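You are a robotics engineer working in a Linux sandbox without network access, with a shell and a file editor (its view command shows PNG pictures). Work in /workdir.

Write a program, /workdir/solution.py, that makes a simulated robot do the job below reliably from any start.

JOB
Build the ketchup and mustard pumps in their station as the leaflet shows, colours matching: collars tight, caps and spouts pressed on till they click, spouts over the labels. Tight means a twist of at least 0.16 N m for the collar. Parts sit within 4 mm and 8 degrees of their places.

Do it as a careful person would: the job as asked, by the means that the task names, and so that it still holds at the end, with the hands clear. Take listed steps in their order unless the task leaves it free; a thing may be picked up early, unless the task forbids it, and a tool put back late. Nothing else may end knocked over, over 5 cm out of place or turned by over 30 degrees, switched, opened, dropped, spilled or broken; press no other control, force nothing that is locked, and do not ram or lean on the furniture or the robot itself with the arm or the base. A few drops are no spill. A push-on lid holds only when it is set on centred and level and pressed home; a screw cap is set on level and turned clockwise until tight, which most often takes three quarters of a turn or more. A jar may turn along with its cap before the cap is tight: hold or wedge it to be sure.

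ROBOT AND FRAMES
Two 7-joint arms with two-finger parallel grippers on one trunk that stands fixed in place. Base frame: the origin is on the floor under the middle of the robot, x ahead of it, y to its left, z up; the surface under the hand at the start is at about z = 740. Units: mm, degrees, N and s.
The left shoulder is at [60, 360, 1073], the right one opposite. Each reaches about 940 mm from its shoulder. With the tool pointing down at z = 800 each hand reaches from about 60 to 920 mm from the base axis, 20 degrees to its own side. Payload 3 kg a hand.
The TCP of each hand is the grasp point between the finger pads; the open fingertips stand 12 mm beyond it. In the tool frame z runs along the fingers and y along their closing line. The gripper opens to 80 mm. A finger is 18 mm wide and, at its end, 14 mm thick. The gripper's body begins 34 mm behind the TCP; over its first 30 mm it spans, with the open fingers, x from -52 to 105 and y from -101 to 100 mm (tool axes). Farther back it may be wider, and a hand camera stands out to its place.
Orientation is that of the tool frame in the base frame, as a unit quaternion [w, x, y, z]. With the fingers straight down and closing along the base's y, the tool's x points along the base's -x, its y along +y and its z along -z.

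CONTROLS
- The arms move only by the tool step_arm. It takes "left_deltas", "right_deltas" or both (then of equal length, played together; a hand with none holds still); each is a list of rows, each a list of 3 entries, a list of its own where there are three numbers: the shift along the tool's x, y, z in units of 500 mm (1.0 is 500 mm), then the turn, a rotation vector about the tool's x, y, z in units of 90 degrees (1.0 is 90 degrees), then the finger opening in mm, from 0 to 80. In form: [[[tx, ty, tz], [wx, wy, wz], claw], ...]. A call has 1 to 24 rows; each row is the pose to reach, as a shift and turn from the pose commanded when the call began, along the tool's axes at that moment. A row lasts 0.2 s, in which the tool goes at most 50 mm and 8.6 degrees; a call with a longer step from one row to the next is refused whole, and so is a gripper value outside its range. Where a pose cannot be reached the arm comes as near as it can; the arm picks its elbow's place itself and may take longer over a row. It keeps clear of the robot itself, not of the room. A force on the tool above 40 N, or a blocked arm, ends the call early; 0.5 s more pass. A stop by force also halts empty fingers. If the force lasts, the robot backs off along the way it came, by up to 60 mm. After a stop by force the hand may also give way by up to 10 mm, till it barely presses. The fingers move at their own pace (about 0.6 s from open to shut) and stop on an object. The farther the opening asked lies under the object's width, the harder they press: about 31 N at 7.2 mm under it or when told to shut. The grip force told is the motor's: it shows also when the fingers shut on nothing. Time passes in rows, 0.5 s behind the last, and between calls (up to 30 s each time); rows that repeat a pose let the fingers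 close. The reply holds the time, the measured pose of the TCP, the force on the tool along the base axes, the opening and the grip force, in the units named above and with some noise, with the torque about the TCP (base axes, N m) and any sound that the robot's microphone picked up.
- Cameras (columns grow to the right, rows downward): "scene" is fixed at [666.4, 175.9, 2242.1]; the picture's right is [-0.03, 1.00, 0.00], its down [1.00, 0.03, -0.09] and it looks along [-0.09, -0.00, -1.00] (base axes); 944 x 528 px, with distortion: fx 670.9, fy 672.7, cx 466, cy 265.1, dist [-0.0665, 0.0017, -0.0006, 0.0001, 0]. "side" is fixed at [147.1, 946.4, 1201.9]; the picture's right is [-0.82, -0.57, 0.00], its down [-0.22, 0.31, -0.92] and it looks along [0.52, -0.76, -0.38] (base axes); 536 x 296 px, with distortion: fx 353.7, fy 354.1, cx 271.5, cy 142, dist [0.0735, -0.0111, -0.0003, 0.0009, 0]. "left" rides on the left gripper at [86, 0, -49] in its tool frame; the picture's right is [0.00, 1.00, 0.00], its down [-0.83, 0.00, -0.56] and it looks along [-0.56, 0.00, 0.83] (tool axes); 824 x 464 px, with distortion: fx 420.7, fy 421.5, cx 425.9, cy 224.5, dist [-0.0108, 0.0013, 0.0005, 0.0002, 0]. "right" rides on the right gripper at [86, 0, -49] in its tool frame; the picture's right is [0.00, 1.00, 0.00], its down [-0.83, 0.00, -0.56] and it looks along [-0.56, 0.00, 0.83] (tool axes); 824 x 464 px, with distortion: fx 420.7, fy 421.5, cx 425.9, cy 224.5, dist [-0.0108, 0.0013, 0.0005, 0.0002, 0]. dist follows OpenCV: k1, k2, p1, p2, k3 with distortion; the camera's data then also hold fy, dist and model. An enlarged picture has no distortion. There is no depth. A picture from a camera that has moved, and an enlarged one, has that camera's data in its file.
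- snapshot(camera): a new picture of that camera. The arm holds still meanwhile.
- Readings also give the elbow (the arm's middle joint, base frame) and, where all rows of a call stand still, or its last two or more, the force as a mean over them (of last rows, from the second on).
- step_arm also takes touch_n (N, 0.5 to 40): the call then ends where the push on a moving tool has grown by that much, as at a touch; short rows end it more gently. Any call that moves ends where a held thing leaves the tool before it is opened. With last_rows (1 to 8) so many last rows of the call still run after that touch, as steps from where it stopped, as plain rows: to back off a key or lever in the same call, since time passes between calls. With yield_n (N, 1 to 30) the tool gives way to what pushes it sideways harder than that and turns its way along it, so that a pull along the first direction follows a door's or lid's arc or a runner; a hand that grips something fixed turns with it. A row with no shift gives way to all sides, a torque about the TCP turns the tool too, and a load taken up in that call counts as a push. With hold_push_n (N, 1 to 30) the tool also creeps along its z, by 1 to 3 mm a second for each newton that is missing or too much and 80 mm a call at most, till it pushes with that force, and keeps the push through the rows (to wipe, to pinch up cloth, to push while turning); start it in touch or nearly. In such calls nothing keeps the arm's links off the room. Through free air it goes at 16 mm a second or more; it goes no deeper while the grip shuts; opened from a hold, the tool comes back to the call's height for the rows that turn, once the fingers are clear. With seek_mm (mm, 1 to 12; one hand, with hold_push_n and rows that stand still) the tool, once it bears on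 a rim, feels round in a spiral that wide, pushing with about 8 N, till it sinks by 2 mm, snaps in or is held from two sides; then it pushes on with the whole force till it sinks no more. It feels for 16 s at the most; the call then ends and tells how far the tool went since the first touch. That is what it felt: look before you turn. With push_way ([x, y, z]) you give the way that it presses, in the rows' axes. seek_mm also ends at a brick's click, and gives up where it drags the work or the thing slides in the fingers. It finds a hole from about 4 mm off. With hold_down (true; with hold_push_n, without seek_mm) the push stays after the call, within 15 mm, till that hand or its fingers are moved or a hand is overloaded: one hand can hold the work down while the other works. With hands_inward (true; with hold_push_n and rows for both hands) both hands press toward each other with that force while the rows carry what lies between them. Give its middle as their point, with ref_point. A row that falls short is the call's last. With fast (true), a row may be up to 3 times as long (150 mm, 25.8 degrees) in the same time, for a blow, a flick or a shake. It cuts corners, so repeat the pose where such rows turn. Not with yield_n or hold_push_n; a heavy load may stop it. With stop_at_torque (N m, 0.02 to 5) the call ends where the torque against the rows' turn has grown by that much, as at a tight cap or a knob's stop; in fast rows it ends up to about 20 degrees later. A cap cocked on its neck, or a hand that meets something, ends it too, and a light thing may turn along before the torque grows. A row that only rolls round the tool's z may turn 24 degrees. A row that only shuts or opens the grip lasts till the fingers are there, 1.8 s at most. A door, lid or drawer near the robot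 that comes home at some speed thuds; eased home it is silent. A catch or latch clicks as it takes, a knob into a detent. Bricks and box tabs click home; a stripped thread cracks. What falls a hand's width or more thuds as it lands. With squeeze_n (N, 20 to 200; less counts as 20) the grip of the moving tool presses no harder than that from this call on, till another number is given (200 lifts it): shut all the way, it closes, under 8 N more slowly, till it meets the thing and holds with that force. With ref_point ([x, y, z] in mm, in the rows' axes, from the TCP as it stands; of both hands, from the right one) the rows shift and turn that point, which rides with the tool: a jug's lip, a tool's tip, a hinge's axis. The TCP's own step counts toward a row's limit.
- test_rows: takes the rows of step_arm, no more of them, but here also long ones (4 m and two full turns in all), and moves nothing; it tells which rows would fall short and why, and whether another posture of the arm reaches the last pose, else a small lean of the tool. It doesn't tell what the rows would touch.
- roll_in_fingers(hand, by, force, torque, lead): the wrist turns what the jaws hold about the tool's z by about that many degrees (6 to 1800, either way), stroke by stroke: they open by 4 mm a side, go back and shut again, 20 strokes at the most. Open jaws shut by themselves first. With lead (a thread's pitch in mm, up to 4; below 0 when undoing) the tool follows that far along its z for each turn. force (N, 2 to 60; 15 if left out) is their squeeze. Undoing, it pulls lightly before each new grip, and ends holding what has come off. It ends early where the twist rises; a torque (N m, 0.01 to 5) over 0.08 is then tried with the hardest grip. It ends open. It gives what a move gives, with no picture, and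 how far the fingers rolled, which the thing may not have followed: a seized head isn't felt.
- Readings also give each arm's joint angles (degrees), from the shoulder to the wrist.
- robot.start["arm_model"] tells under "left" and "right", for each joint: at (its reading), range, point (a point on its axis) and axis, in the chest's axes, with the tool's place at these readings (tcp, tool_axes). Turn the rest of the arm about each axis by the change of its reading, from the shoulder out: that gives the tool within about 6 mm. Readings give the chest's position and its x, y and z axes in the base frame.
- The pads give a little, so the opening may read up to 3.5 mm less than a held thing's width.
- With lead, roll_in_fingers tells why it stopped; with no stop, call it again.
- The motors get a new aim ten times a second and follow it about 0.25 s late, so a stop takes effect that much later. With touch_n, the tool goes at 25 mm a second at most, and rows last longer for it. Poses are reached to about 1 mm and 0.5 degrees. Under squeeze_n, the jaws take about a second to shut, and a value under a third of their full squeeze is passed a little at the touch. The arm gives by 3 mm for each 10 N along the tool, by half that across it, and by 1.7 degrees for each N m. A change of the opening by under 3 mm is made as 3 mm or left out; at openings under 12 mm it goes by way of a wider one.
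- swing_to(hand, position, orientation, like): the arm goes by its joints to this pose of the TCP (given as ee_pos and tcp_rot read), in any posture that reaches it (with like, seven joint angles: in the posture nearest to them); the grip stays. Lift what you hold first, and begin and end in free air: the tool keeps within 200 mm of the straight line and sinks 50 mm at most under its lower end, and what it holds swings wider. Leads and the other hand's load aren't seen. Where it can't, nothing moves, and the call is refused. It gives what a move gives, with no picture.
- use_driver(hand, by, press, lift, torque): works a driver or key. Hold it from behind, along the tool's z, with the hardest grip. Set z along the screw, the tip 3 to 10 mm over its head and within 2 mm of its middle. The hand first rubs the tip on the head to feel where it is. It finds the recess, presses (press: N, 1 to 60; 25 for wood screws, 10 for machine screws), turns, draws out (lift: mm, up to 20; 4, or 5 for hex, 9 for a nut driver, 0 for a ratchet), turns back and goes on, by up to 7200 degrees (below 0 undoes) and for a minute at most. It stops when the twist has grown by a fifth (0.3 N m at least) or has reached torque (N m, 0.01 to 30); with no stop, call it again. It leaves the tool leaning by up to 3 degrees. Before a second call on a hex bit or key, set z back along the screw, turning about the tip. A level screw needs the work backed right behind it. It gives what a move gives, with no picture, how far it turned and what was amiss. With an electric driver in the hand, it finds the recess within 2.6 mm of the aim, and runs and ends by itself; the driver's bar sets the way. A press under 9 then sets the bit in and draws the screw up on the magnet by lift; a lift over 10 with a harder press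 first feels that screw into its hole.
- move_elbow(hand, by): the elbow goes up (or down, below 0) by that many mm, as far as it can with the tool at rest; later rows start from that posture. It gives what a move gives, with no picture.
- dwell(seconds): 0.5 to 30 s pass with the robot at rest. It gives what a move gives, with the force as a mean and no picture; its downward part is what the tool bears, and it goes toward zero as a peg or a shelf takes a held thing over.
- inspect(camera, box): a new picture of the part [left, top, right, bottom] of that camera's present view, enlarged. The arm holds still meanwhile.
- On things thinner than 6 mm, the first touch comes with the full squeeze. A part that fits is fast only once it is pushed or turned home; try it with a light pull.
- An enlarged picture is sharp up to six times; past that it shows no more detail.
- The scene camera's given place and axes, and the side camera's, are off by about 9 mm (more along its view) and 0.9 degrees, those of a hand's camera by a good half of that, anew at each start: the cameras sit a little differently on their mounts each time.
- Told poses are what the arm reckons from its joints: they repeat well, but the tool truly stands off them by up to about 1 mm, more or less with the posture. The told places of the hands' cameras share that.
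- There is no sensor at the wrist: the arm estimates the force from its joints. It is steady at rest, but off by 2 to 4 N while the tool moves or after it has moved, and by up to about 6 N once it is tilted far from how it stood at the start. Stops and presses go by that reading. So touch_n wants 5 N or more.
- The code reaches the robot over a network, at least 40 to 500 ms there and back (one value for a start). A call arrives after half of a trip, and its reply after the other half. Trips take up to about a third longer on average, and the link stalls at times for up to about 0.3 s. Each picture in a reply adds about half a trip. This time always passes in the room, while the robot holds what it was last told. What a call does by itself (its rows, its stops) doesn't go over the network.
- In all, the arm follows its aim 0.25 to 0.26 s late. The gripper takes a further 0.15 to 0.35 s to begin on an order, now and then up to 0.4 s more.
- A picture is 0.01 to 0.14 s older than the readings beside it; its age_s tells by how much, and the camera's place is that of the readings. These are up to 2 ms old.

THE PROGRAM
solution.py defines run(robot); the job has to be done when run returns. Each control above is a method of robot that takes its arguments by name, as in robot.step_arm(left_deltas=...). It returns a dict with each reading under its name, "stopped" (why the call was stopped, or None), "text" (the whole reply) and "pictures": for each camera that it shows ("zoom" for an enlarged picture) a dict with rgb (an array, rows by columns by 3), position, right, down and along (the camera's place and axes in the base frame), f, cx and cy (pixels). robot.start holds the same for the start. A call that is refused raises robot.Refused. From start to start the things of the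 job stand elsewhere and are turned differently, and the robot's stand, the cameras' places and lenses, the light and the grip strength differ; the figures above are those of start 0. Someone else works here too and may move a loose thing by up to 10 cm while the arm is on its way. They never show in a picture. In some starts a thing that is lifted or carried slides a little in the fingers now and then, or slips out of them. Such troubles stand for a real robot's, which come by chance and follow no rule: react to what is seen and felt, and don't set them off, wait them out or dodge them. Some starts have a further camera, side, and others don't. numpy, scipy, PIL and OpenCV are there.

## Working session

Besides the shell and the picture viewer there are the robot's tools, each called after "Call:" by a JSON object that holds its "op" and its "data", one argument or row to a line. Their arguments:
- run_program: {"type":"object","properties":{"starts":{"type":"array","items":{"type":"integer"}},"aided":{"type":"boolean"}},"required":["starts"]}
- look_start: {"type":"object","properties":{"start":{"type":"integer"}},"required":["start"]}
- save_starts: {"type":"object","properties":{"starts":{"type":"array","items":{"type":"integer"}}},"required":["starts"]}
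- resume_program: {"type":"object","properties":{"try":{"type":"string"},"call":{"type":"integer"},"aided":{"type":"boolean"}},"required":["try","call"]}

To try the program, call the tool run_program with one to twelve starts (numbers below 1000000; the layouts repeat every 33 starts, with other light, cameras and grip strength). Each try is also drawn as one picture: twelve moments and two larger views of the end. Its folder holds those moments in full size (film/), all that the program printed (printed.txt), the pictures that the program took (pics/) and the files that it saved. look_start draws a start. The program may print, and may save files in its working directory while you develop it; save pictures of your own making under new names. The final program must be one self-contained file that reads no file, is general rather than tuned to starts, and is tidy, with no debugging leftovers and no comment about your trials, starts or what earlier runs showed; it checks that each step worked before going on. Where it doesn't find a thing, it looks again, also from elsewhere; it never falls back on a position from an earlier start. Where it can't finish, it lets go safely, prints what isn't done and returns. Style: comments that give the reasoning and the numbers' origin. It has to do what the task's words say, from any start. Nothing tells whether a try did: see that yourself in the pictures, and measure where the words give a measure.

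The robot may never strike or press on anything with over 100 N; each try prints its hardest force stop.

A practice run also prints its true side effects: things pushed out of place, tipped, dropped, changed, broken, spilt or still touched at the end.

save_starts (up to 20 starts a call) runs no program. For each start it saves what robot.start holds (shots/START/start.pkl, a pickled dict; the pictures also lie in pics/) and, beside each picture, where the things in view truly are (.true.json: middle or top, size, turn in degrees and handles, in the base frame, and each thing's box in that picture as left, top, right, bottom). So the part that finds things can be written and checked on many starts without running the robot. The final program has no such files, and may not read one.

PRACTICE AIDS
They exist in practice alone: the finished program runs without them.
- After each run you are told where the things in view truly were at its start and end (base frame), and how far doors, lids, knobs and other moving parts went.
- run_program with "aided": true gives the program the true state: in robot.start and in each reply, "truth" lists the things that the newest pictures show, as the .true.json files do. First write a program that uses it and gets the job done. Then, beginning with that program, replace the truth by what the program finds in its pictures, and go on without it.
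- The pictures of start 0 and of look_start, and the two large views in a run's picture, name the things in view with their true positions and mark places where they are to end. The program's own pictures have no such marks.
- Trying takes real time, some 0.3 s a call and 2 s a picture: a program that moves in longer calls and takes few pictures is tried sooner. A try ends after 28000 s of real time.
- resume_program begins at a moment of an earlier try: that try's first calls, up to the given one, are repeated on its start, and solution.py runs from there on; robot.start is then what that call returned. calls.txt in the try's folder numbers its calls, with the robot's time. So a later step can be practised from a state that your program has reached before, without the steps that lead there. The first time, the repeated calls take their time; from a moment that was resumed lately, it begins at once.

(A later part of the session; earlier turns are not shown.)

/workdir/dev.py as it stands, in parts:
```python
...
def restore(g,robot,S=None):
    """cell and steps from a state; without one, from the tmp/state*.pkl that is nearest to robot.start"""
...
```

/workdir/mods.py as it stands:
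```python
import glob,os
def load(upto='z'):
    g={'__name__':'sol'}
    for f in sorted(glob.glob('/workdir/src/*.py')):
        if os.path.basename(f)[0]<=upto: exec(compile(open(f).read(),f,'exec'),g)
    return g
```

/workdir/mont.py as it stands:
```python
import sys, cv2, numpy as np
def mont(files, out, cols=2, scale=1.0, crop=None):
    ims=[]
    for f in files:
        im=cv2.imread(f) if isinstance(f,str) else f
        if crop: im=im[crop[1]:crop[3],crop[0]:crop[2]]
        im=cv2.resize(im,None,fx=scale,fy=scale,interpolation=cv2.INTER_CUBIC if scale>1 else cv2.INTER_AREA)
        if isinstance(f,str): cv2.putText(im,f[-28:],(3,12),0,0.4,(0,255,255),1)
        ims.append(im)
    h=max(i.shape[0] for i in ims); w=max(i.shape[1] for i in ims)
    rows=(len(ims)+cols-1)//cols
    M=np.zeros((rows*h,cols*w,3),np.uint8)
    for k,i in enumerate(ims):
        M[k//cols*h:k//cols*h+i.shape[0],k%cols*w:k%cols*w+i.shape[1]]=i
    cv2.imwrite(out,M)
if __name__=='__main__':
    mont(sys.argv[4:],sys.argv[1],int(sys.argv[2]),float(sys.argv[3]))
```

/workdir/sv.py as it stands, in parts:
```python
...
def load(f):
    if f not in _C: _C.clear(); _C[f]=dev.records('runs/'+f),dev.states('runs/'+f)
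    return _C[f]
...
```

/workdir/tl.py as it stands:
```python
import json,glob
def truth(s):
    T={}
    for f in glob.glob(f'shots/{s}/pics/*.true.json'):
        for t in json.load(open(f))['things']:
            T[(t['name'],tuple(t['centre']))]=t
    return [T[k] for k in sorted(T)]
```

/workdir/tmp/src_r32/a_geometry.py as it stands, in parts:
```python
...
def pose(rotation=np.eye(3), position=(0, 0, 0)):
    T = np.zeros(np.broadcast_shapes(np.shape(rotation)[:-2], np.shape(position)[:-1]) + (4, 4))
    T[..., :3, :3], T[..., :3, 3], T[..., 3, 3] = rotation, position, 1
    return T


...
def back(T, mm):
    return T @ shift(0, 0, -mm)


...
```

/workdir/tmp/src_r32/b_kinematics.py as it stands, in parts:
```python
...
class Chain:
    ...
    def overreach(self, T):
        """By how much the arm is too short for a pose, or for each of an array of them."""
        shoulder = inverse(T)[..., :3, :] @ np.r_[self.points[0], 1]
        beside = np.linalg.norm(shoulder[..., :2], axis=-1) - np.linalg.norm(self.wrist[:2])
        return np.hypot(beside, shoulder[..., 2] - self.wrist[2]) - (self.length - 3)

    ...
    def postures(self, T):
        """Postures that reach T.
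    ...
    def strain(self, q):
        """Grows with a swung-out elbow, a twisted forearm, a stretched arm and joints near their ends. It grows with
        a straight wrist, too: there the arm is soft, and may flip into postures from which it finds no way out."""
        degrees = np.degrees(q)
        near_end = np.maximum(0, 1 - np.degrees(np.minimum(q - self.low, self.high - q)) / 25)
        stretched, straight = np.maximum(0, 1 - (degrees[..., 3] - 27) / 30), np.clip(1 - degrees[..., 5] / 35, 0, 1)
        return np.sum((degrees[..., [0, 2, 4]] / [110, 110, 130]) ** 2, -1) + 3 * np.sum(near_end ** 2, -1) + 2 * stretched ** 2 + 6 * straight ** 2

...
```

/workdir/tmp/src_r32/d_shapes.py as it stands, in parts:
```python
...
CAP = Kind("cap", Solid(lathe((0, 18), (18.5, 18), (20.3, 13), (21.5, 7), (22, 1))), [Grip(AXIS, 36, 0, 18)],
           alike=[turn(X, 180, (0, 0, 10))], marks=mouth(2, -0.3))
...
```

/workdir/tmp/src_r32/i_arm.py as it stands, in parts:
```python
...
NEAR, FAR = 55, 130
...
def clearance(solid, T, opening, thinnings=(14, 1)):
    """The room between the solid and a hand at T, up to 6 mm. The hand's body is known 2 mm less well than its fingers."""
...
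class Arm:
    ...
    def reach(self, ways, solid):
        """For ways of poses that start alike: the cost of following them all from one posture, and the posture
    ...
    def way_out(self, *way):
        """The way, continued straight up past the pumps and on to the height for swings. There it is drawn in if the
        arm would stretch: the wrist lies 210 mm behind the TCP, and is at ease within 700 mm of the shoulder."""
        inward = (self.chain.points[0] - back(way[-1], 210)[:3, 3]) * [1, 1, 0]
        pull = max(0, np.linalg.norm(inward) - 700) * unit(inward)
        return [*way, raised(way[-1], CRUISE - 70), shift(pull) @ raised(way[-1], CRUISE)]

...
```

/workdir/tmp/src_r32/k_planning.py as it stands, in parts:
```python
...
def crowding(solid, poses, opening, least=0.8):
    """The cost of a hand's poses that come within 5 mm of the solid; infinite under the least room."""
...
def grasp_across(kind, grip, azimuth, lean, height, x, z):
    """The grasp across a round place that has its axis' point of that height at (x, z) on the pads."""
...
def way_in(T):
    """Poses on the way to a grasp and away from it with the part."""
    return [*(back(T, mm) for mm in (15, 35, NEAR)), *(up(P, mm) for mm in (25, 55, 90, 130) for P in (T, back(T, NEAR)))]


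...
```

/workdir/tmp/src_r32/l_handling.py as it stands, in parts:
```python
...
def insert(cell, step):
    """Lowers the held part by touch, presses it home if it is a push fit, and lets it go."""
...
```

```bash
cd /workdir; cat src/g_finding.py; cat sv.py; cat tmp/a3.py; cat tmp/lg.sh; cat t_world.py; cat tmp/mkworld.py
```

```text
# ----------------------------------------------------------------------------------------------
# Finding things without a guess.
# ----------------------------------------------------------------------------------------------


def match_drawing(layer, grid, points, signs, yaws):
    """The place and yaw at which the layer is brightest under the drawing's points of sign +1 and darkest
    under those of sign -1, and that contrast."""
    weights = signs / np.where(signs > 0, np.sum(signs > 0), np.sum(signs < 0))
    half = int(np.linalg.norm(points, axis=1).max() / grid.cell) + 1
    soft = np.pad(cv2.GaussianBlur(layer, (0, 0), 4 / grid.cell), half)
    trials = []
    for yaw in yaws:
        stencil = np.zeros((2 * half + 1,) * 2, np.float32)
        np.add.at(stencil, tuple(np.round(points @ turn(Z, yaw)[:2, :2].T / grid.cell).astype(int).T + half), weights)
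        _, value, _, cell = cv2.minMaxLoc(cv2.matchTemplate(soft, stencil, cv2.TM_CCORR))
        trials.append((value, *grid.places(cell[::-1]), yaw))

    def contrast(guess):
        cells = (points @ turn(Z, guess[2])[:2, :2].T + guess[:2] - grid.low[:2]) / grid.cell
        return map_coordinates(layer, cells.T, order=1) @ weights

    guess = np.array(max(trials)[1:])
    best = minimize(lambda g: -contrast(g), guess, method="Nelder-Mead",
                    options=dict(initial_simplex=guess + np.vstack([np.zeros(3), np.diag([3, 3, 1.5])]), xatol=0.02))
    return shift(*best.x[:2], grid.low[2]) @ turn(Z, best.x[2]), -best.fun


def frames(*rectangles):
    """Points round rectangles that are given by x and y range, sign last; and each point's sign."""
    lines = [evenly(box(x, y, (0, 0))[0, [0, 1, 2, 3, 0], :2], 3) for x, y, _ in rectangles]
    return np.vstack(lines), np.repeat([r[2] for r in rectangles], [len(line) for line in lines])


def level(views, shade, low, high, z, cell=2, known=Solid()):
    """One level of votes, and its grid."""
    grid = Grid((*low[:2], z), (*high[:2], z), cell)
    return grid.vote(views, shade, known)[..., 0], grid


def find_station(views, low, high, least=0.28):
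    """The station by the outer edge of its top, turned so that the labels fit; None if that edge has too little
    contrast. An empty station gives about 0.5, one with pumps in it 0.2."""
    edges, grid = level(views, "edge", low, high, STATION_TOP, 1.5)
    # An edge at this very height leaves a thin line; all else leaves broad smears, which the top-hat filter drops.
    lines = cv2.morphologyEx(edges, cv2.MORPH_TOPHAT, np.ones((5, 5)))
    drawing = frames(((-132, 132), (-62, 62), 1), ((-140, 140), (-70, 70), -1), ((-4, 4), (-50, 50), -1))
    T, contrast = match_drawing(lines, grid, *drawing, range(0, 180, 3))

    def labels_seen(T):
        seen = 0
        for colour, x in WELLS.items():
            points = apply(T, np.mgrid[x - 35:x + 35:8j, -62:-61, -55:-30:4j].reshape(3, -1).T)
            for view in views:
                pixels = view.project(points)[0]
                if apply(inverse(T), view.eye)[1] < -62:
                    seen += np.sum(lookup(view.shade(colour, points[0]), pixels[None])[0] * view.covers(pixels))
        return seen

    return max(T, T @ turn(Z, 180), key=labels_seen) if contrast > least else None


def find_furniture(views, low, high):
    """The table's extent, and the solid of the table and all that stands on and round it for good.

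    The racks and the leaflet stand out against the table's blue. A can and a pan take up its far
    corners, and there may be a wall behind any edge but the near one.
    """
    blue, grid = level(views, "blue", low, high, TABLE)
    labels = cv2.connectedComponents(cv2.morphologyEx((blue > 0.5).astype(np.uint8), cv2.MORPH_OPEN, np.ones((3, 3))))[1]
    top = grid.places(np.argwhere(np.isin(labels, np.flatnonzero(np.bincount(labels.flat) > 2000)[1:])))
    low, high = np.percentile(top, [0.2, 99.8], axis=0)

    def footprint(z, length, width, x, y):
        blue, grid = level(views, "blue", (x[0], y[0]), (x[1], y[1]), z)
        drawing = frames(*(((-length / 2 - d, length / 2 + d), (-width / 2 - d, width / 2 + d), np.sign(d)) for d in (-40, -8, -2, 2, 8)))
        return match_drawing(blue, grid, *drawing, range(-45, 45, 3))[0]

    rack = [RACK_PLATE, *RACK_FITTINGS]
    furniture = LEAFLET.at(footprint(TABLE, 192, 420, (high[0] - 300, high[0]), (low[1], high[1])))
    for side, y in (1, (0, high[1])), (-1, (low[1], 50)):
        furniture += Solid(*(piece * [1, side, 1] for piece in rack)).at(footprint(RACK_TOP, 280, 240, (low[0], high[0] - 150), y))
    far = (high[0] - 190, high[0])
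    return low, high, furniture + Solid(box((low[0] - 5, 2000), (-2000, 2000), (0, TABLE)),
                                        box(far, (low[1], low[1] + 200), (TABLE, TABLE + 160)),
                                        box(far, (high[1] - 235, high[1]), (TABLE, TABLE + 110)),
                                        box((high[0], 2000), (-2000, 2000), (0, 2000)),
                                        box((low[0], 2000), (-2000, low[1] - 10), (0, 2000)),
                                        box((low[0], 2000), (high[1] + 10, 2000), (0, TABLE + 200)))


def guesses(kind, votes, grid, count):
    """Different poses in which the kind fills voted cells and has empty ones round it: the best upright
    one, then the best of any turn."""
    # The votes are compared with the part's own cells, both blurred so that a rough turn will do.
    own = Grid(kind.shown.low.min(0) - 12, kind.shown.high.max(0) + 12, grid.cell)
    places = own.places(np.argwhere(np.ones(own.shape)))
    ideal = gaussian_filter(ramp(-kind.shown.distances(places), -2, 2).reshape(own.shape), 1.2).ravel()
    chance = ideal * np.linalg.norm(places - kind.middle, axis=1) ** (3 if kind is BODY else 1.5)
    sample = np.random.default_rng(0).choice(len(places), 100, replace=False, p=chance / chance.sum())
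    places, ideal = places[sample], ideal[sample, None].astype(np.float32)
    margin = 100 // grid.cell
    blurred = np.pad(gaussian_filter(ramp(votes, 0.55, 0.85), 1.2), margin)
    strides = np.array(blurred.strides) // blurred.itemsize
    cells = np.argwhere(votes > 0.65)
    crowding = gaussian_filter(votes * (votes > 0.65), (25 if kind is BODY else 3) / grid.cell, mode="constant")[tuple(cells.T)]
    cells = cells[np.argsort(-crowding)[:4000:4 if kind is BODY else 3]]
    # Directions spread evenly over the sphere by the golden angle; the body's plate is alike on both sides.
    ups = 300 if kind is BODY else 100
    tilts = [np.eye(4)] + [turn(Z, 137.5 * k) @ turn(Y, np.degrees(np.arccos(1 - (2 * k + 1) / ups))) for k in range(ups)]
    turns = [tilt @ turn(Z, spin) @ shift(-kind.middle) for tilt in tilts[:ups // 2 if kind is BODY else None] for spin in kind.spins]
    starts, scores = (cells + margin) @ strides, []
    for R in turns:
        excess = blurred.ravel()[starts + (np.round(apply(R, places) / grid.cell).astype(int) @ strides)[:, None]] - ideal
        # Where few views meet, the votes are fatter than the part; too little weighs more than too much.
        scores.append(np.exp(-np.mean(np.maximum(0.3 * excess, -excess) ** 2, 0) / np.mean(ideal ** 2)))
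    scores, chosen = np.array(scores), []
    tips = np.array([apply(R, [kind.middle + 30 * Z, kind.shown.pieces[-1].mean((0, 1))]) for R in turns])
    while len(chosen) < count and scores.any():
        among = scores if chosen else scores[:len(kind.spins)]
        r, c = np.unravel_index(np.argmax(among), among.shape)
        chosen.append(shift(grid.places(cells[c])) @ turns[r])
        close = np.linalg.norm(cells - cells[c], axis=1) * grid.cell < 20
        scores[:, close] *= np.where(np.linalg.norm(tips - tips[r], axis=2).max(1) < 15, 0, 0.95)[:, None]
    return chosen


def right_way_round(kind, shade, T, views, known):
    """Of the poses that have nearly this outline, the one whose marks show best; and its share."""
    rivals = [fit(kind, shade, T @ other, views, leeway(30, 40), (6, 4, 3, 2), known) for other in (np.eye(4), *kind.alike)]

    def likelihood(T, share):
        # Parts lie upside down only after a fall.
        return share + (0.4 * marks_seen(kind, shade, T, views, known) + 0.03 * T[2, 2]) * bool(kind.alike) - (not has_room(kind, T, known))

    return max(rivals, key=lambda rival: likelihood(*rival))


def at_rest(kind, shade, T, views, known):
    """A spring's pose as it can rest on what is under it, and its share. The views tell little of its height."""
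    for _ in range(2):
        T = rested(kind, T, 15)
        ends = apply(T, kind.solid.pieces[0].reshape(-1, 3))
        # What it overlaps by less than 2 mm stands beside it.
        fall = next((mm for mm in range(-15, 200) if known.distances(ends - (mm + 2.5) * Z, 1).min() < -2), 0)
        T, share = fit(kind, shade, up(T, -fall), views, leeway((30, 30, 0.2), (1, 1, 40) if abs(T[2, 2]) > 0.99 else 40), (6, 4, 3, 2), known)
    return T, share


def has_room(kind, T, known):
    """Whether the pose leaves all else in peace, within the errors of a far view."""
    cores = np.array([piece.mean((0, 1)) for piece in kind.solid.pieces])
    return known.distances(apply(T, cores)).min() > -1 and known.distances(apply(T, kind.skin)).min() > -6


def find_parts(wanted, shade, views, grid, known):
    """Poses for the wanted kinds of one shade, as far as they show: triples of kind, pose and share.

    A small part fits into the cells of a larger one, so each round takes its finds out of the votes.
    """
    wanted, found = list(wanted), []
    for least in (0.5, 0.42, 0.35) if shade == "steel" else (0.78, 0.65, 0.5):
        if not wanted:
            break
        votes = grid.vote(views, shade, known)
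        cells = np.argwhere(votes > 0.3)
        votes[tuple(cells[distances_in_lots(known, grid.places(cells)) < 2].T)] = 0
        trials = [(kind, *fit(kind, shade, T, views, leeway(30, 40), (20, 20, 14, 8, 5, 3) if kind is BODY else (10, 8, 5, 3), known))
                  for kind in dict.fromkeys(wanted) for T in guesses(kind, votes, grid, 5)]
        # Most parts stand upright, and a squat one may have been fitted on its side.
        trials += [(kind, *fit(kind, shade, shift(apply(T, kind.middle) - kind.middle), views, leeway(30, 10), (6, 4, 3), known))
                   for kind, T, share in trials if kind in (COLLAR, CAP) and share > 0.5 and T[2, 2] < 0.98]
        for kind, T, share in sorted(trials, key=lambda trial: -trial[2]):
            if kind in wanted and share > least - 0.1 and known.distances(apply(T, [kind.middle]))[0] > 0:
                T, share = (at_rest if kind is SPRING else right_way_round)(kind, shade, T, views, known)
                if share > least and has_room(kind, T, known):
                    wanted.remove(kind)
                    found.append((kind, T, share))
                    known += kind.solid.at(T, shade)
    return found


def distances_in_lots(solid, points):
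    return np.concatenate([np.zeros(0)] + [solid.distances(points[k:k + 2000]) for k in range(0, len(points), 2000)])


def find_balls(count, views, low, high, known):
    """Poses and scores of balls that rest on the table, a rack, the station or a pump's plate."""
    trials = []
    for floor in TABLE, RACK_TOP, STATION_TOP, STATION_TOP + 5:
        edges, grid = level(views, "edge", low, high, floor + 7, 2, known)
        blobs = cv2.GaussianBlur(edges, (0, 0), 2) - cv2.GaussianBlur(edges, (0, 0), 6)
        peaks = grid.places(np.argwhere((blobs == cv2.dilate(blobs, np.ones((5, 5)))) & (blobs > 0.08)))
        for x, y in peaks:
            centre = np.array([x, y, floor + 7])
            above, below = known.distances(np.array([centre, centre - 9 * Z]))
            if above > 4 and below < 0:
                trials.append(fit_ball(centre, views, known, 7))
    found = []
    for T, score in sorted(trials, key=lambda trial: -trial[1]):
        if len(found) < count and score > 0.35 and known.distances(T[None, :3, 3])[0] > 5:
            found.append((BALL, T, score))
            known += BALL.solid.at(T)
    return found
import mods,dev,numpy as np,cv2,pickle,time,sys
from mont import mont
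import tl
G=mods.load(); globals().update({k:v for k,v in G.items() if not k.startswith('__')})
np.set_printoptions(precision=1,suppress=True,linewidth=170); cv2.setNumThreads(1)
def toolof(r,h): return pose(Rotation.from_quat(np.roll(r[h+'_tcp_rot'],-1)).as_matrix(),r[h+'_ee_pos'])
def folder(s):
    import glob; return [f for f in sorted(glob.glob(f'runs/*_start{s}')) if f.split('/')[1][:3] in SURVEYS][-1]
SURVEYS=['024','025']
def views(s,cal=True):
    rec=dev.records(folder(s)); cell=Cell(SimpleNamespace(start=rec[0][2])); out=[]; A={a.side:a for a in cell.arms}
    if cal:
        for a,c in zip(cell.arms,pickle.load(open(f'tmp/cal{s}.pkl','rb'))): a.camera,a.offsets=c
    for n,k,r in rec:
        if isinstance(r,str): continue
        if 'left_ee_pos' in r: cell.reading=r
        if n=='snapshot' and k['camera']!='scene':
            a=A[k['camera']]; out.append(View(dev.unpack(r)['pictures'][a.side],a,fingers(a.gap).at(a.tool)))
    return out
def bgr(v): return v.rgb[...,::-1].copy()
def ortho(v,z,x=(380,1100),y=(-760,860),res=2,img=None):
    H=v.P@np.array([[0,res,x[0]],[res,0,y[0]],[0,0,z],[0,0,1]])
    return cv2.warpPerspective(bgr(v) if img is None else img,H,(int((y[1]-y[0])/res),int((x[1]-x[0])/res)),flags=cv2.INTER_LINEAR|cv2.WARP_INVERSE_MAP)
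def overlay(v,kind,T,shade=None,size=110,zoom=2,known=Solid()):
    pts,_=outline(v,kind.shown.at(T),1.5); c=v.project(apply(T,kind.shown.skin(5).mean(0)))[0]
    ext=max(np.ptp(v.project(pts)[0],axis=0).max()*1.25,40) if len(pts) else 60; k=size*zoom/ext
    M=np.array([[k,0,size*zoom/2-k*c[0]],[0,k,size*zoom/2-k*c[1]]])
    src=bgr(v) if shade is None else cv2.cvtColor(v.shade(shade,T[:3,3]),cv2.COLOR_GRAY2BGR)
    im=cv2.warpAffine(src,M,(size*zoom,)*2,flags=cv2.INTER_CUBIC)
    if len(pts):
        hid=known.hides(v.eye,pts,-0.5)|v.hands.hides(v.eye,pts,1.5)
        for p,h in zip(v.project(pts)[0]@M[:,:2].T+M[:,2],hid): cv2.circle(im,(int(p[0]*8),int(p[1]*8)),6,(255,0,255) if h else (0,255,0),-1,cv2.LINE_AA,3)
    return im
def seeing(V,c,b=20): return sorted([v for v in V if v.covers(v.project(c)[0],b) and not v.hands.hides(v.eye,c[None],5)[0]],key=lambda v:v.project(c)[1])
def run_views(f):
    """all views of a run by call number, each with .truth (newest) and .reading"""
    rec=dev.records(f); cell=Cell(SimpleNamespace(start=rec[0][2])); out={}; A={a.side:a for a in cell.arms}; tr=[]
    for a,c in zip(cell.arms,pickle.load(open(f+'/cal.pkl','rb'))): a.camera,a.offsets=c
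    for i,(n,k,r) in enumerate(rec):
        if isinstance(r,str): continue
        if 'left_ee_pos' in r: cell.reading=r
        if n=='snapshot' and k['camera']!='scene':
            a=A[k['camera']]; v=out[i]=View(dev.unpack(r)['pictures'][a.side],a,fingers(a.gap).at(a.tool)+a.other.solid()); v.truth=r.get('truth',[]); v.reading=cell.reading
    return out
def crop(v,c,half=16,n=128):
    p,d=v.project(np.array(c,float)); k=n/(2*half*v.K[0,0]/d); M=np.array([[k,0,n/2-k*p[0]],[0,k,n/2-k*p[1]]])
    return cv2.warpAffine(bgr(v),M,(n,n),flags=cv2.INTER_CUBIC),M
def dots(im,M,v,pts,col=(0,255,0)):
    for p in v.project(pts)[0]@M[:,:2].T+M[:,2]: cv2.circle(im,(int(p[0]*8),int(p[1]*8)),6,col,-1,cv2.LINE_AA,3)
    return im
_C={}
def load(f):
    if f not in _C: _C.clear(); _C[f]=dev.records('runs/'+f),dev.states('runs/'+f)
    return _C[f]
def moment(f,k):
    """cell, steps and view for the snapshot call k (or the last one before) of run f"""
    rec,S=load(f)
    while rec[k][0]!='snapshot': k-=1
    cell,steps=dev.restore(G,None,dict(S[k-1],start=rec[0][2])); side=rec[k][1]['camera']; a=next(a for a in cell.arms if a.side==side)
    v=View(dev.unpack(rec[k][2])['pictures'][side],a,fingers(a.gap).at(a.tool)+a.other.solid()); v.truth=dev.TRUTH[:]=rec[k][2].get('truth',[]); v.k=k
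    return cell,steps,v
def grep(run,pat):
    import glob,re
    for f in sorted(glob.glob(f'runs/{run}_start*')):
        for l in open(f+'/log.txt'):
            if re.search(pat,l): yield f[5:],int(l[1:].split()[0]),l.strip()
def sheet(ims,n=8,name='tmp/m.png'):
    ims=list(ims)
    while len(ims)%n: ims.append(0*ims[0])
    cv2.imwrite(name,np.vstack([np.hstack(ims[i:i+n]) for i in range(0,len(ims),n)]))
def label(im,s): cv2.putText(im,s,(2,12),0,0.42,(0,255,0),1,cv2.LINE_AA); return im
import sys; sys.path.insert(0,'.')
from sv import *
rec,S=load('031_start15')
for k in (81,259):
    cell,steps=dev.restore(G,None,dict(S[k],start=rec[0][2]))
    part=next(p for p in cell.parts if p.kind is BALL and p.pose is not None and p.pose[0,3]>850)
    solid=cell.solid(part); res=[]
    for a in cell.arms:
      for az in range(0,360,10):
        for lean in range(-40,41,4):
          for side in (0,-6,6,-12,12):
            T=leaning(part.middle,az,lean)@turn(X,side)@shift(0,0,-7.5)
            o=a.chain.overreach(T)
            if o<5:
                c=clearance(solid,T,23)
                if c>-3: res.append((round(c,1),a.side,az,lean,side,round(float(o)),round(solid.distances(apply(T,HAND_SKIN),30).min()),a.reach([a.way_out(T,back(T,NEAR)),a.way_out(T)],solid) is not None,round(crowding(solid,way_in(T),23),1)))
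    print(k,len(res))
    for r in sorted(res,reverse=True)[:14]: print('  ',*r)
print(a.chain.length,a.chain.wrist)
#!/bin/bash
# lg.sh run start from to [all]
awk -v a=$3 -v b=$4 '{n=substr($1,2)+0; if($1 ~ /^\[/) cur=n; if(cur>=a && cur<=b) print}' runs/$1_start$2/log.txt | if [ -z "$5" ]; then grep -vE "(swing_to|dwell|step_arm|turned)"; else grep -v dwell | sed -E 's/; the commanded pose[^;]*//; s/stopped in row/STOP/; s/the force on the tool changed by as much as was asked/touch/; s/step_arm //'; fi | cut -c1-${W:-200}
"""survey results of recorded tours -> tmp/world{s}.pkl"""
from sv import *
from t_find import rep
for s in map(int,sys.argv[1:]):
    V=views(s); cell=V[0].arm.cell; out=[]; t=time.time()
    G['calibrate']=lambda *a:None; G['truth']=lambda k,T:(k,T); G['log']=lambda *a:out.append(rep(s,*a[-1],a[-2]))
    cell.survey(V); print(s,*out,'MISSING',*[str(p) for p in cell.parts if p.pose is None],'%.0f'%(time.time()-t))
    pickle.dump((cell.room.pieces,cell.station,[p.pose for p in cell.parts],cell.low,cell.high),open(f'tmp/world{s}.pkl','wb'))
import sys; sys.path.insert(0,'.')
from sv import *
import re,os,glob
for f in glob.glob(f'runs/{sys.argv[1]}_start*'):
    s=int(f.split('start')[1])%33
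    if os.path.exists(f'tmp/world{s}.pkl'): continue
    k=int(re.search(r'\[(\d+) \d+s\] PICK',open(f+'/log.txt').read())[1]); S=dev.states(f)[k]
    pickle.dump((S['room'],S['station'],[p[0] for p in S['parts']],S['low'],S['high']),open(f'tmp/world{s}.pkl','wb')); print(s)
```

```bash
cd /workdir
python - <<E
import cv2,numpy as np
ims=[]
for s in (20,24,29,28):
    im=cv2.imread(f'shots/{s}/pics/000_scene.png'); print(im.shape)
    ims.append(cv2.resize(im[110:470,130:800],None,fx=1.3,fy=1.3,interpolation=cv2.INTER_CUBIC))
cv2.imwrite('tmp/m.png',np.vstack([np.hstack(ims[:2]),np.hstack(ims[2:])]))
E
for s in 20 24 29; do echo == $s; W=170 tmp/lg.sh 032 $s 0 260 | grep -E "hemmed|found.*ball|PICK|SETD|PRINT"; done
```

```text
(528, 944, 3)
(528, 944, 3)
(528, 944, 3)
(528, 944, 3)
== 20
[81 125s] found steel ball [807.9 -67.4 747. ] [  0.   0. 100.] 0.8 ERR [-0.1  0.6  0. ] tilt 0/0
[81 125s] found steel ball [ 833.3 -110.7  747. ] [  0.   0. 100.] 0.78 ERR [-0.7  0.3  0. ] tilt 0/0
[81 125s] found steel ball [609.6  63.6 747. ] [  0.   0. 100.] 0.74 ERR [-0.4  0.6  0. ] tilt 0/0
[81 125s] found steel ball [689.8 379.2 755. ] [  0.   0. 100.] 0.6 ERR [-0.2  1.2  0. ] tilt 0/0
[81 125s] hemmed yellow collar [864.2 -54.7 749. ] inf 1.8
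[81 125s] hemmed steel ball [807.9 -67.4 747. ] inf None
[81 125s] PICK yellow collar right cost 1.8 lean 26 rel 26 [ 0.1 -2.1 24.1] 42 -2
[87 167s] SETDOWN yellow collar [574.  132.  769.7] 4.6
[114 222s] PICK red body left cost 0.4 lean 0 rel 0 [ 0.  17.  15.5] 31 0.8
[134 271s] PICK yellow body right cost 0.4 lean 0 rel 0 [ 0.  17.  15.5] 31 0.8
[156 324s] PICK steel ball left cost 1.3 lean 12 rel 12 [ 3.7 -1.   8.5] 14 0.8
[175 383s] PICK steel ball right cost 0.9 lean 6 rel 6 [-0.2  0.8  7.5] 14 0.8
[194 435s] PICK steel spring left cost 2.2 lean 30 rel 150 [  2.2   8.2 -34.2] 21.5 0.8
[218 503s] PICK steel spring right cost 0.1 lean 0 rel 0 [ 0.   0.  14.2] 21.5 0.8
[237 555s] PICK red plunger left cost 0.1 lean 0 rel 0 [ 0.  0. 48.] 10 0.8
[257 619s] PICK yellow plunger left cost 0.3 lean 0 rel 0 [ 0.  0. 48.] 10 0.8
== 24
[81 124s] found steel ball [ 877.1 -111.1  747. ] [  0.   0. 100.] 0.77 ERR [0.1 0.9 0. ] tilt 0/0
[81 124s] found steel ball [558.7 244.7 747. ] [  0.   0. 100.] 0.73 ERR [-1.3  0.7  0. ] tilt 0/0
[81 124s] found steel ball [599.6 263.7 747. ] [  0.   0. 100.] 0.72 ERR [-0.4  0.7  0. ] tilt 0/0
[81 124s] found steel ball [685.3 562.  755. ] [  0.   0. 100.] 0.65 ERR [-0.7  0.   0. ] tilt 0/0
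[81 124s] hemmed steel ball [ 877.1 -111.1  747. ] inf None
[81 124s] hemmed red cap [933.9 473.7 751. ] inf None
[81 124s] hemmed yellow spout [763.  -99.8 764.7] inf 4.5
[81 124s] PICK yellow spout right cost 4.5 lean 25 rel 67 [ 7.5 -0.7 19.6] 30 -2
[87 167s] SETDOWN yellow spout [ 602.  -146.   775.4] 1.0
[113 214s] PICK red body left cost 0.4 lean 0 rel 0 [ 0.  17.  15.5] 31 0.8
[134 255s] PICK yellow body right cost 1.2 lean 15 rel 15 [-0.3 16.  19.4] 31 0.8
[156 322s] PICK steel ball left cost 0.9 lean 6 rel 6 [0.7 0.4 7.5] 14 0.8
[175 388s] PRINT yellow pump's barrel ball: no hand gets at the steel ball
[190 469s] found steel ball [ 877.2 -111.5  747. ] [  0.   0. 100.] 0.72 ERR [0.2 0.5 0. ] tilt 0/0
[190 469s] PICK steel ball left cost 0.8 lean 6 rel 6 [-0.2 -0.8  7.5] 14 0.8
[208 503s] PICK steel spring left cost 0.5 lean 0 rel 0 [ 0.   0.  30.5] 21.5 0.8
[226 569s] PICK steel spring left cost 0.3 lean 15 rel 15 [-0.9  0.5 14. ] 21.5 0.8
[244 629s] PICK red plunger left cost 0.1 lean 0 rel 0 [ 0.   0.  60.7] 10 0.8
== 29
[81 143s] found steel ball [ 811.5 -125.2  747. ] [  0.   0. 100.] 0.86 ERR [-0.5 -0.2  0. ] tilt 0/87
[81 143s] found steel ball [ 839.6 -183.3  747. ] [  0.   0. 100.] 0.8 ERR [-0.4  0.7  0. ] tilt 0/73
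[81 143s] found steel ball [842.4 -28.5 747. ] [  0.   0. 100.] 0.78 ERR [0.4 0.5 0. ] tilt 0/0
[81 143s] found steel ball [695.7 358.6 747. ] [  0.   0. 100.] 0.65 ERR [-0.3  0.6  0. ] tilt 0/0
[81 143s] hemmed steel ball [ 839.6 -183.3  747. ] inf 2.8
[81 143s] hemmed steel ball [842.4 -28.5 747. ] inf None
[81 143s] hemmed steel ball [ 811.5 -125.2  747. ] inf None
[81 143s] PICK steel ball right cost 2.8 lean 5 rel 5 [ 0.  -5.3  8.4] 14 -2
[87 187s] SETDOWN steel ball [572.   -4.  754.9] 0.4
[114 243s] found steel ball [578.5  -4.2 747. ] [  0.   0. 100.] 0.71 ERR [-0.5 -0.2  0. ] tilt 0/74
[114 243s] PICK red body left cost 0.6 lean 0 rel 0 [ 0.  17.  16.5] 31 0.8
[135 316s] PICK yellow body right cost 0.4 lean 0 rel 0 [ 0.  17.  15.5] 31 0.8
[157 389s] PICK steel ball left cost 1.0 lean 0 rel 0 [0.  0.  7.5] 14 0.8
[176 454s] PRINT yellow pump's barrel ball: no hand gets at the steel ball
[196 545s] found steel ball [ 811.9 -125.2  747. ] [  0.   0. 100.] 0.78 ERR [-0.1 -0.2  0. ] tilt 0/87
[196 545s] PRINT yellow pump's barrel ball: no hand gets at the steel ball
[208 601s] found steel ball [842.9 -28.5 747. ] [  0.   0. 100.] 0.65 ERR [0.9 0.5 0. ] tilt 0/0
[208 601s] PICK steel ball right cost 1.0 lean 6 rel 6 [0.6 0.6 7.5] 14 0.8
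[225 640s] PICK steel spring left cost 0.3 lean 0 rel 180 [ -0.    0.  -14.2] 21.5 0.8
[244 707s] PICK steel spring right cost 0.2 lean 0 rel 0 [ 0.   0.  14.2] 21.5 0.8
```

View /workdir/tmp/m.png

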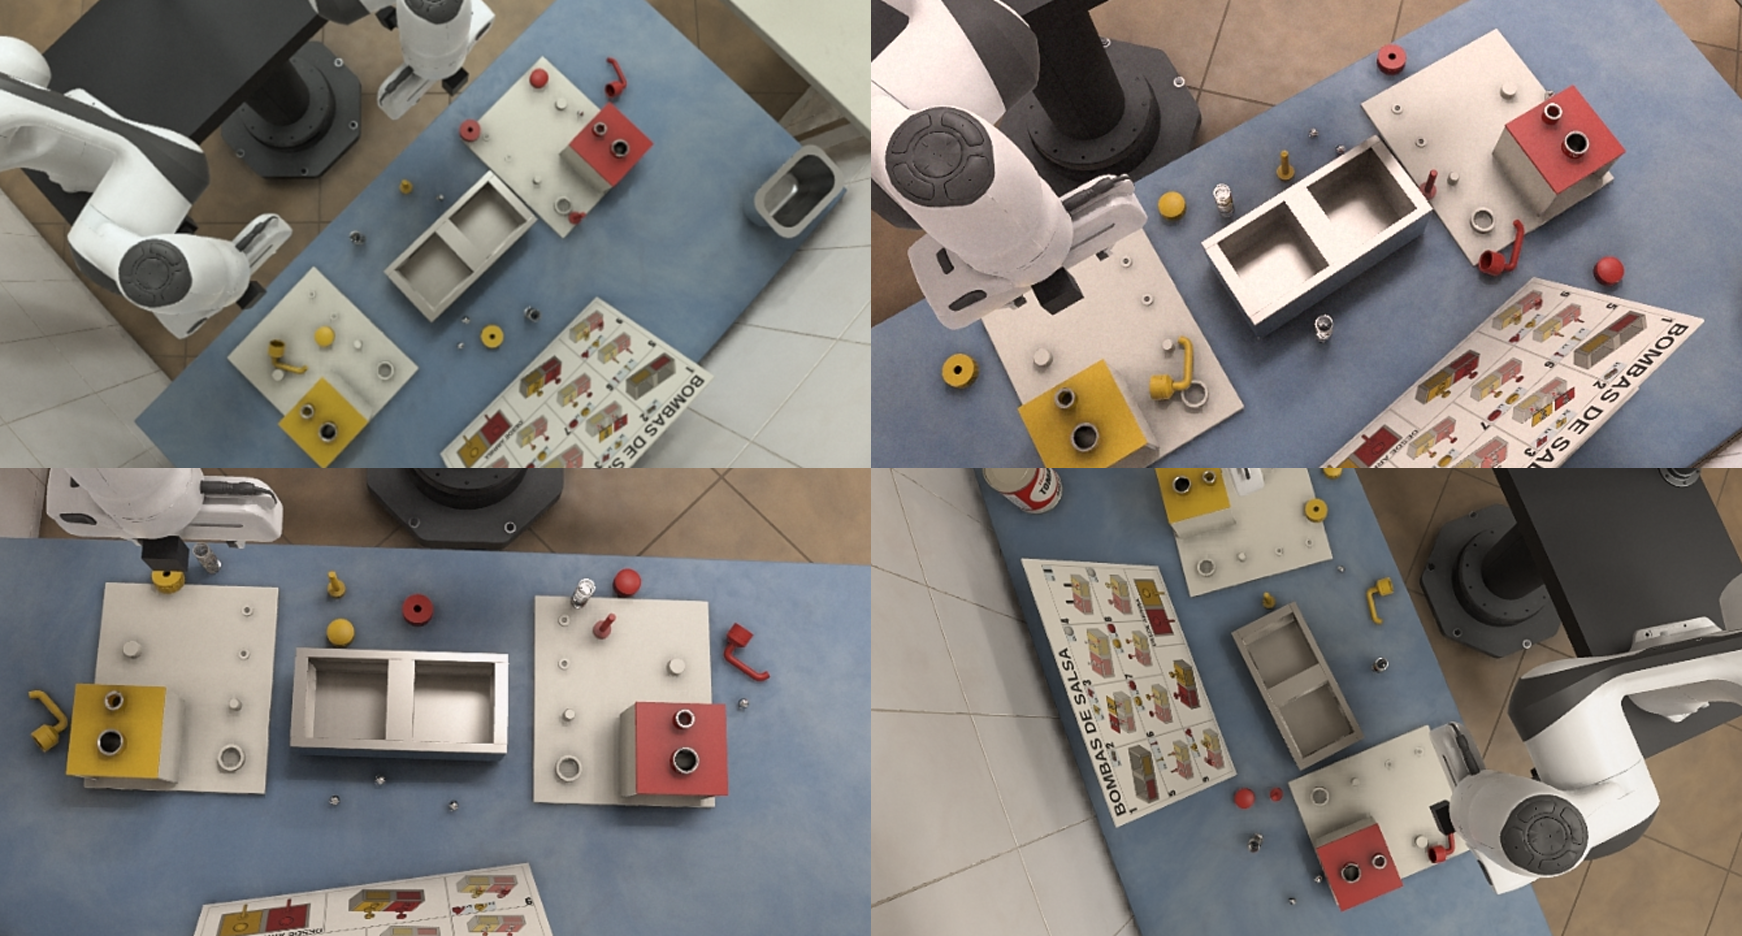

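```bash
cd /workdir; python tmp/mkworld.py 032; cat t_plan.py; python - <<E
import tl
for s in (20,24,29,30,31,32):
    print(s,[(t['name'],[round(v) for v in t['centre']],t['yaw']) for t in tl.truth(s) if t['centre'][0]>770 or 'station' in t['name']])
E
```

```text
21
24
28
20
29
26
19
27
25
from sv import *
st=dev.records(folder(0))[0][2]
def world(s):
    cell=Cell(SimpleNamespace(start=st)); room,cell.station,P,cell.low,cell.high=pickle.load(open(f'tmp/world{s}.pkl','rb')); cell.room=Solid(*room)
    for p,T in zip(cell.parts,P): p.pose=None if T is None else rested(p.kind,T@turn(Z,heading(T[2])+90) if p.kind.round else T,8)
    return cell
def fake_down(cell,part,plan):
    T0=part.pose; part.holder,part.place,part.grip=plan.arm,inverse(plan.grasp.tool),plan.grasp.grip
    d=setting_down(cell,part); part.holder=None
    if d is None: part.place=T0; return ' NOROOM'
    part.failures.append(d.tool)
    T=d.tool@inverse(plan.grasp.tool)
    if part.kind is BODY and T0[2,2]>.9: T=T@turn(X,56,(0,0,-40))
    else: T=shift(T[:3,3]-T0[:3,3])@turn(Z,heading(d.tool[:3,1])-heading((T0@plan.grasp.tool)[:3,1]),T0[:3,3])@T0
    floor=RACK_TOP if cell.room.distances(d.tool[None,:3,3]*[1,1,0]+744*Z)[0]<0 else TABLE
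    part.place=up(T,floor-apply(T,part.kind.skin)[:,2].min()); return f'>down{d.tool[:2,3].round()}c{d.cost:.1f}'
if __name__=='__main__':
  for s in map(int,sys.argv[1:]):
    cell=world(s); t=time.time(); out=[]; G['log']=lambda *a:out.append(' '.join(map(str,a[1:]))); hem=hemmed_in(cell); out+=[f'hem {[str(p) for p in hem]} t{time.time()-t:.0f}']
    for step in leaflet_steps():
        for part in list(hem):
            if not part.built and (plan:=picking(cell,part)): hem.remove(part); out.append(f'CLEAR {part} before {step.name} {plan.arm.side[0]}{"!"*(plan.least<0)}'+fake_down(cell,part,plan))
        part=step.part=choose_part(cell,step); t=time.time(); txt=part.kind.name[:3]; odd=False
        for _ in range(3):
            P=planner_for(cell,step); plan=picking(cell,part,P.onward_costs)
            if plan is None: txt+=f' NONE{part.pose[:3,3].round()}'; odd=True; break
            a,g=plan.arm,plan.grasp; pl=P.placing(a,g); txt+=f' {a.side[0]}{lean_of(part.pose@g.tool):.0f}'+'!'*(plan.least<0)+'t'*(part.kind is SPOUT and g.width==10)
            if not pl and (m:=P.meeting(a,g)): txt+='>H'; pl=P.placing(a.other,m.grasp)
            odd|=plan.least<0 or plan.cost>2.5 and not (part.kind in(SPOUT,SPRING) and 6<plan.cost<7)
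            if pl: txt+=f'>{lean_of(pl.gate):.0f} c{plan.cost:.1f}'; break
            txt+=fake_down(cell,part,plan); odd=True
        else: txt+=' STUCK'
        if time.time()-t>15: txt+=f' t{time.time()-t:.0f}'; odd=True
        step.settle(cell); t=time.time()
        if step.kind is COLLAR:
            p=plan_strokes(cell,step); txt+=' screw NONE' if p is None else f' screw {p.arm.side[0]}{p.length} l{lean_of(p.tool):.0f}'; odd|=p is None or p.length<60
        if step.kind is SPOUT:
            p=picking(cell,part,planner_for(cell,step).onward_costs); txt+=' press NONE' if p is None else f' press {p.arm.side[0]}{lean_of(p.grasp.tool):.0f} {p.grasp.tool[:3,3]}'; odd|=p is None or p.grasp.width<30
        if time.time()-t>15: txt+=f' t{time.time()-t:.0f}'; odd=True
        out+=[txt]*bool(odd)
    print(s,' | '.join(out),flush=True)
20 [('collar', [865, -55, 749], 140.0), ('plunger', [823, 218, 785], -52.0), ('sauce station', [703, 22, 787], -92.0), ('spring', [887, 27, 775], 94.0), ('valve ball', [834, -111, 747], 38.0)]
24 [('plunger cap', [935, 474, 751], 69.0), ('sauce station', [704, 162, 787], -88.0), ('spout', [837, 373, 757], 20.0), ('spring', [808, 108, 775], 148.0), ('valve ball', [877, -112, 747], -143.0)]
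29 [('sauce station', [720, -100, 787], -90.0), ('valve ball', [812, -125, 747], -163.0), ('valve ball', [840, -184, 747], -108.0), ('valve ball', [842, -29, 747], 103.0)]
30 [('collar', [791, 65, 749], 87.0), ('plunger cap', [807, 412, 759], -115.0), ('sauce station', [667, 175, 787], -90.0), ('valve ball', [789, -13, 747], 0.0), ('valve ball', [852, -94, 747], 147.0)]
31 [('collar', [775, -56, 749], -25.0), ('collar', [777, 153, 749], -102.0), ('plunger', [834, 279, 777], -36.0), ('pump body', [796, -274, 780], -60.0), ('pump body', [834, 503, 777], -143.0), ('sauce station', [650, 111, 787], -99.0), ('spring', [816, 87, 775], 175.0), ('valve ball', [808, -107, 747], -99.0)]
32 [('plunger', [836, 345, 777], -104.0), ('sauce station', [698, 115, 787], 50.0), ('spring', [878, 399, 775], -175.0), ('valve ball', [815, -70, 747], 82.0)]
```

```bash
cd /workdir; cat > tmp/a4.py <<'E'
import sys; sys.path.insert(0,'.')
from sv import *
rec,S=load('032_start24')
cell,steps=dev.restore(G,None,dict(S[81],start=rec[0][2]))
part=cell.part(CAP,'red'); print(part.pose, cell.low, cell.high)
solid=cell.solid(part); res=[]; a=cell.arms[0]
print(a.chain.points[0],a.chain.length,a.chain.wrist, np.degrees(a.chain.low),np.degrees(a.chain.high))
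for az in range(-180,180,10):
  for lean in range(-60,61,5):
    for h in (10,13,15.5):
      for x,z in (0,7.5),(5.5,7.5),(-5.5,7.5):
        g=grasp_across(CAP,CAP.grips[0],az,lean,h,x,z); T=part.pose@g.tool
        o=a.chain.overreach(T)
        if o<5:
            c=clearance(solid,T,45)
            if c>-3:
                q=a.chain.postures(T)
                res.append((round(float(o),1),round(c,1),az,lean,h,x,len(q),len(a.postures(T,solid)),round(a.reach([a.way_out(T,back(T,NEAR)),a.way_out(T)],solid)[0],1),round(g.fit_cost,1),round(crowding(solid,way_in(T),45),1), np.degrees(q[np.argmin(a.chain.strain(q))]).round() if len(q) else ''))
for r in sorted(res,key=lambda r:r[0])[:25]: print(*r)
E
python tmp/a4.py
```

```text
[[ -0.8  -0.5  -0.  933.9]
 [  0.5  -0.8  -0.  473.7]
 [  0.   -0.    1.  740. ]
 [  0.    0.    0.    1. ]] [ 492. -506.] [965. 836.]
[  59.9  360.1 1073.1] 719.3751527964373 [  87.8   -4.2 -207. ] [-164.  -99. -164.    6. -164.  -33. -209.] [164.  99. 164. 174. 164. 179. 119.]
-12.9 -2.3 30 45 15.5 5.5 12 0 inf 0.0 inf [ -27.   90.   38.   45.  -54.   11. -173.]
-9.8 -2.8 30 40 13 5.5 11 0 inf 0.0 inf [ -22.   86.   28.   46.  -33.   15. -182.]
-8.9 -2.8 30 40 10 5.5 11 0 inf 0.0 inf [ -22.   86.   29.   45.  -34.   15. -182.]
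-7.6 -2.2 30 40 15.5 0 10 0 inf 0.0 inf [ -21.   85.   26.   45.  -28.   15. -185.]
-5.5 -2.8 10 50 13 0 8 0 inf 0.0 inf [-10.  84.   4.  39.  61.  25.  97.]
-4.7 -2.6 30 40 15.5 -5.5 10 0 inf 0.0 inf [ -21.   87.   28.   42.  -30.   17. -185.]
-4.0 -2.9 30 40 13 -5.5 9 0 inf 0.0 inf [ -19.   86.   24.   42.  -23.   16. -188.]
-2.0 -2.6 20 40 15.5 -5.5 2 0 inf 0.0 inf [ -26.   93.   48.   37.  -42.   24. -200.]
-1.7 -2.5 10 40 15.5 5.5 3 0 inf 0.0 inf [ -7.  85.  -6.  36.  49.  32. 115.]
-1.3 -2.9 20 40 13 -5.5 2 0 inf 0.0 inf [ -24.   92.   42.   37.  -32.   23. -203.]
-1.0 -3.0 10 40 13 5.5 1 0 inf 0.0 inf [ -6.  86.  -8.  34.  52.  32. 115.]
0.6 -2.9 20 35 15.5 0 2 0 inf 0.0 inf [ -21.   90.   36.   35.  -26.   29. -203.]
1.5 -2.5 30 35 13 -5.5 7 0 inf 0.0 inf [ -15.   88.   20.   33.  -16.   26. -191.]
2.7 -2.9 0 50 15.5 0 1 0 inf 0.0 inf [-22.  94.  40.  29.   9.  32. 106.]
3.4 -2.9 0 50 13 0 0 0 inf 0.0 inf 
3.8 0.3 20 35 15.5 -5.5 0 0 inf 0.0 inf 
4.0 -0.2 20 30 15.5 5.5 0 0 inf 0.0 inf 
4.1 -2.9 0 45 15.5 5.5 0 0 inf 0.0 inf 
4.4 -1.7 20 35 13 -5.5 0 0 inf 0.0 inf 
4.5 -2.6 -150 -30 15.5 0 0 0 inf 0.0 inf 
4.6 -0.2 20 30 13 5.5 0 0 inf 0.0 inf 
4.8 -2.0 10 35 10 5.5 0 0 inf 0.0 inf 
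```

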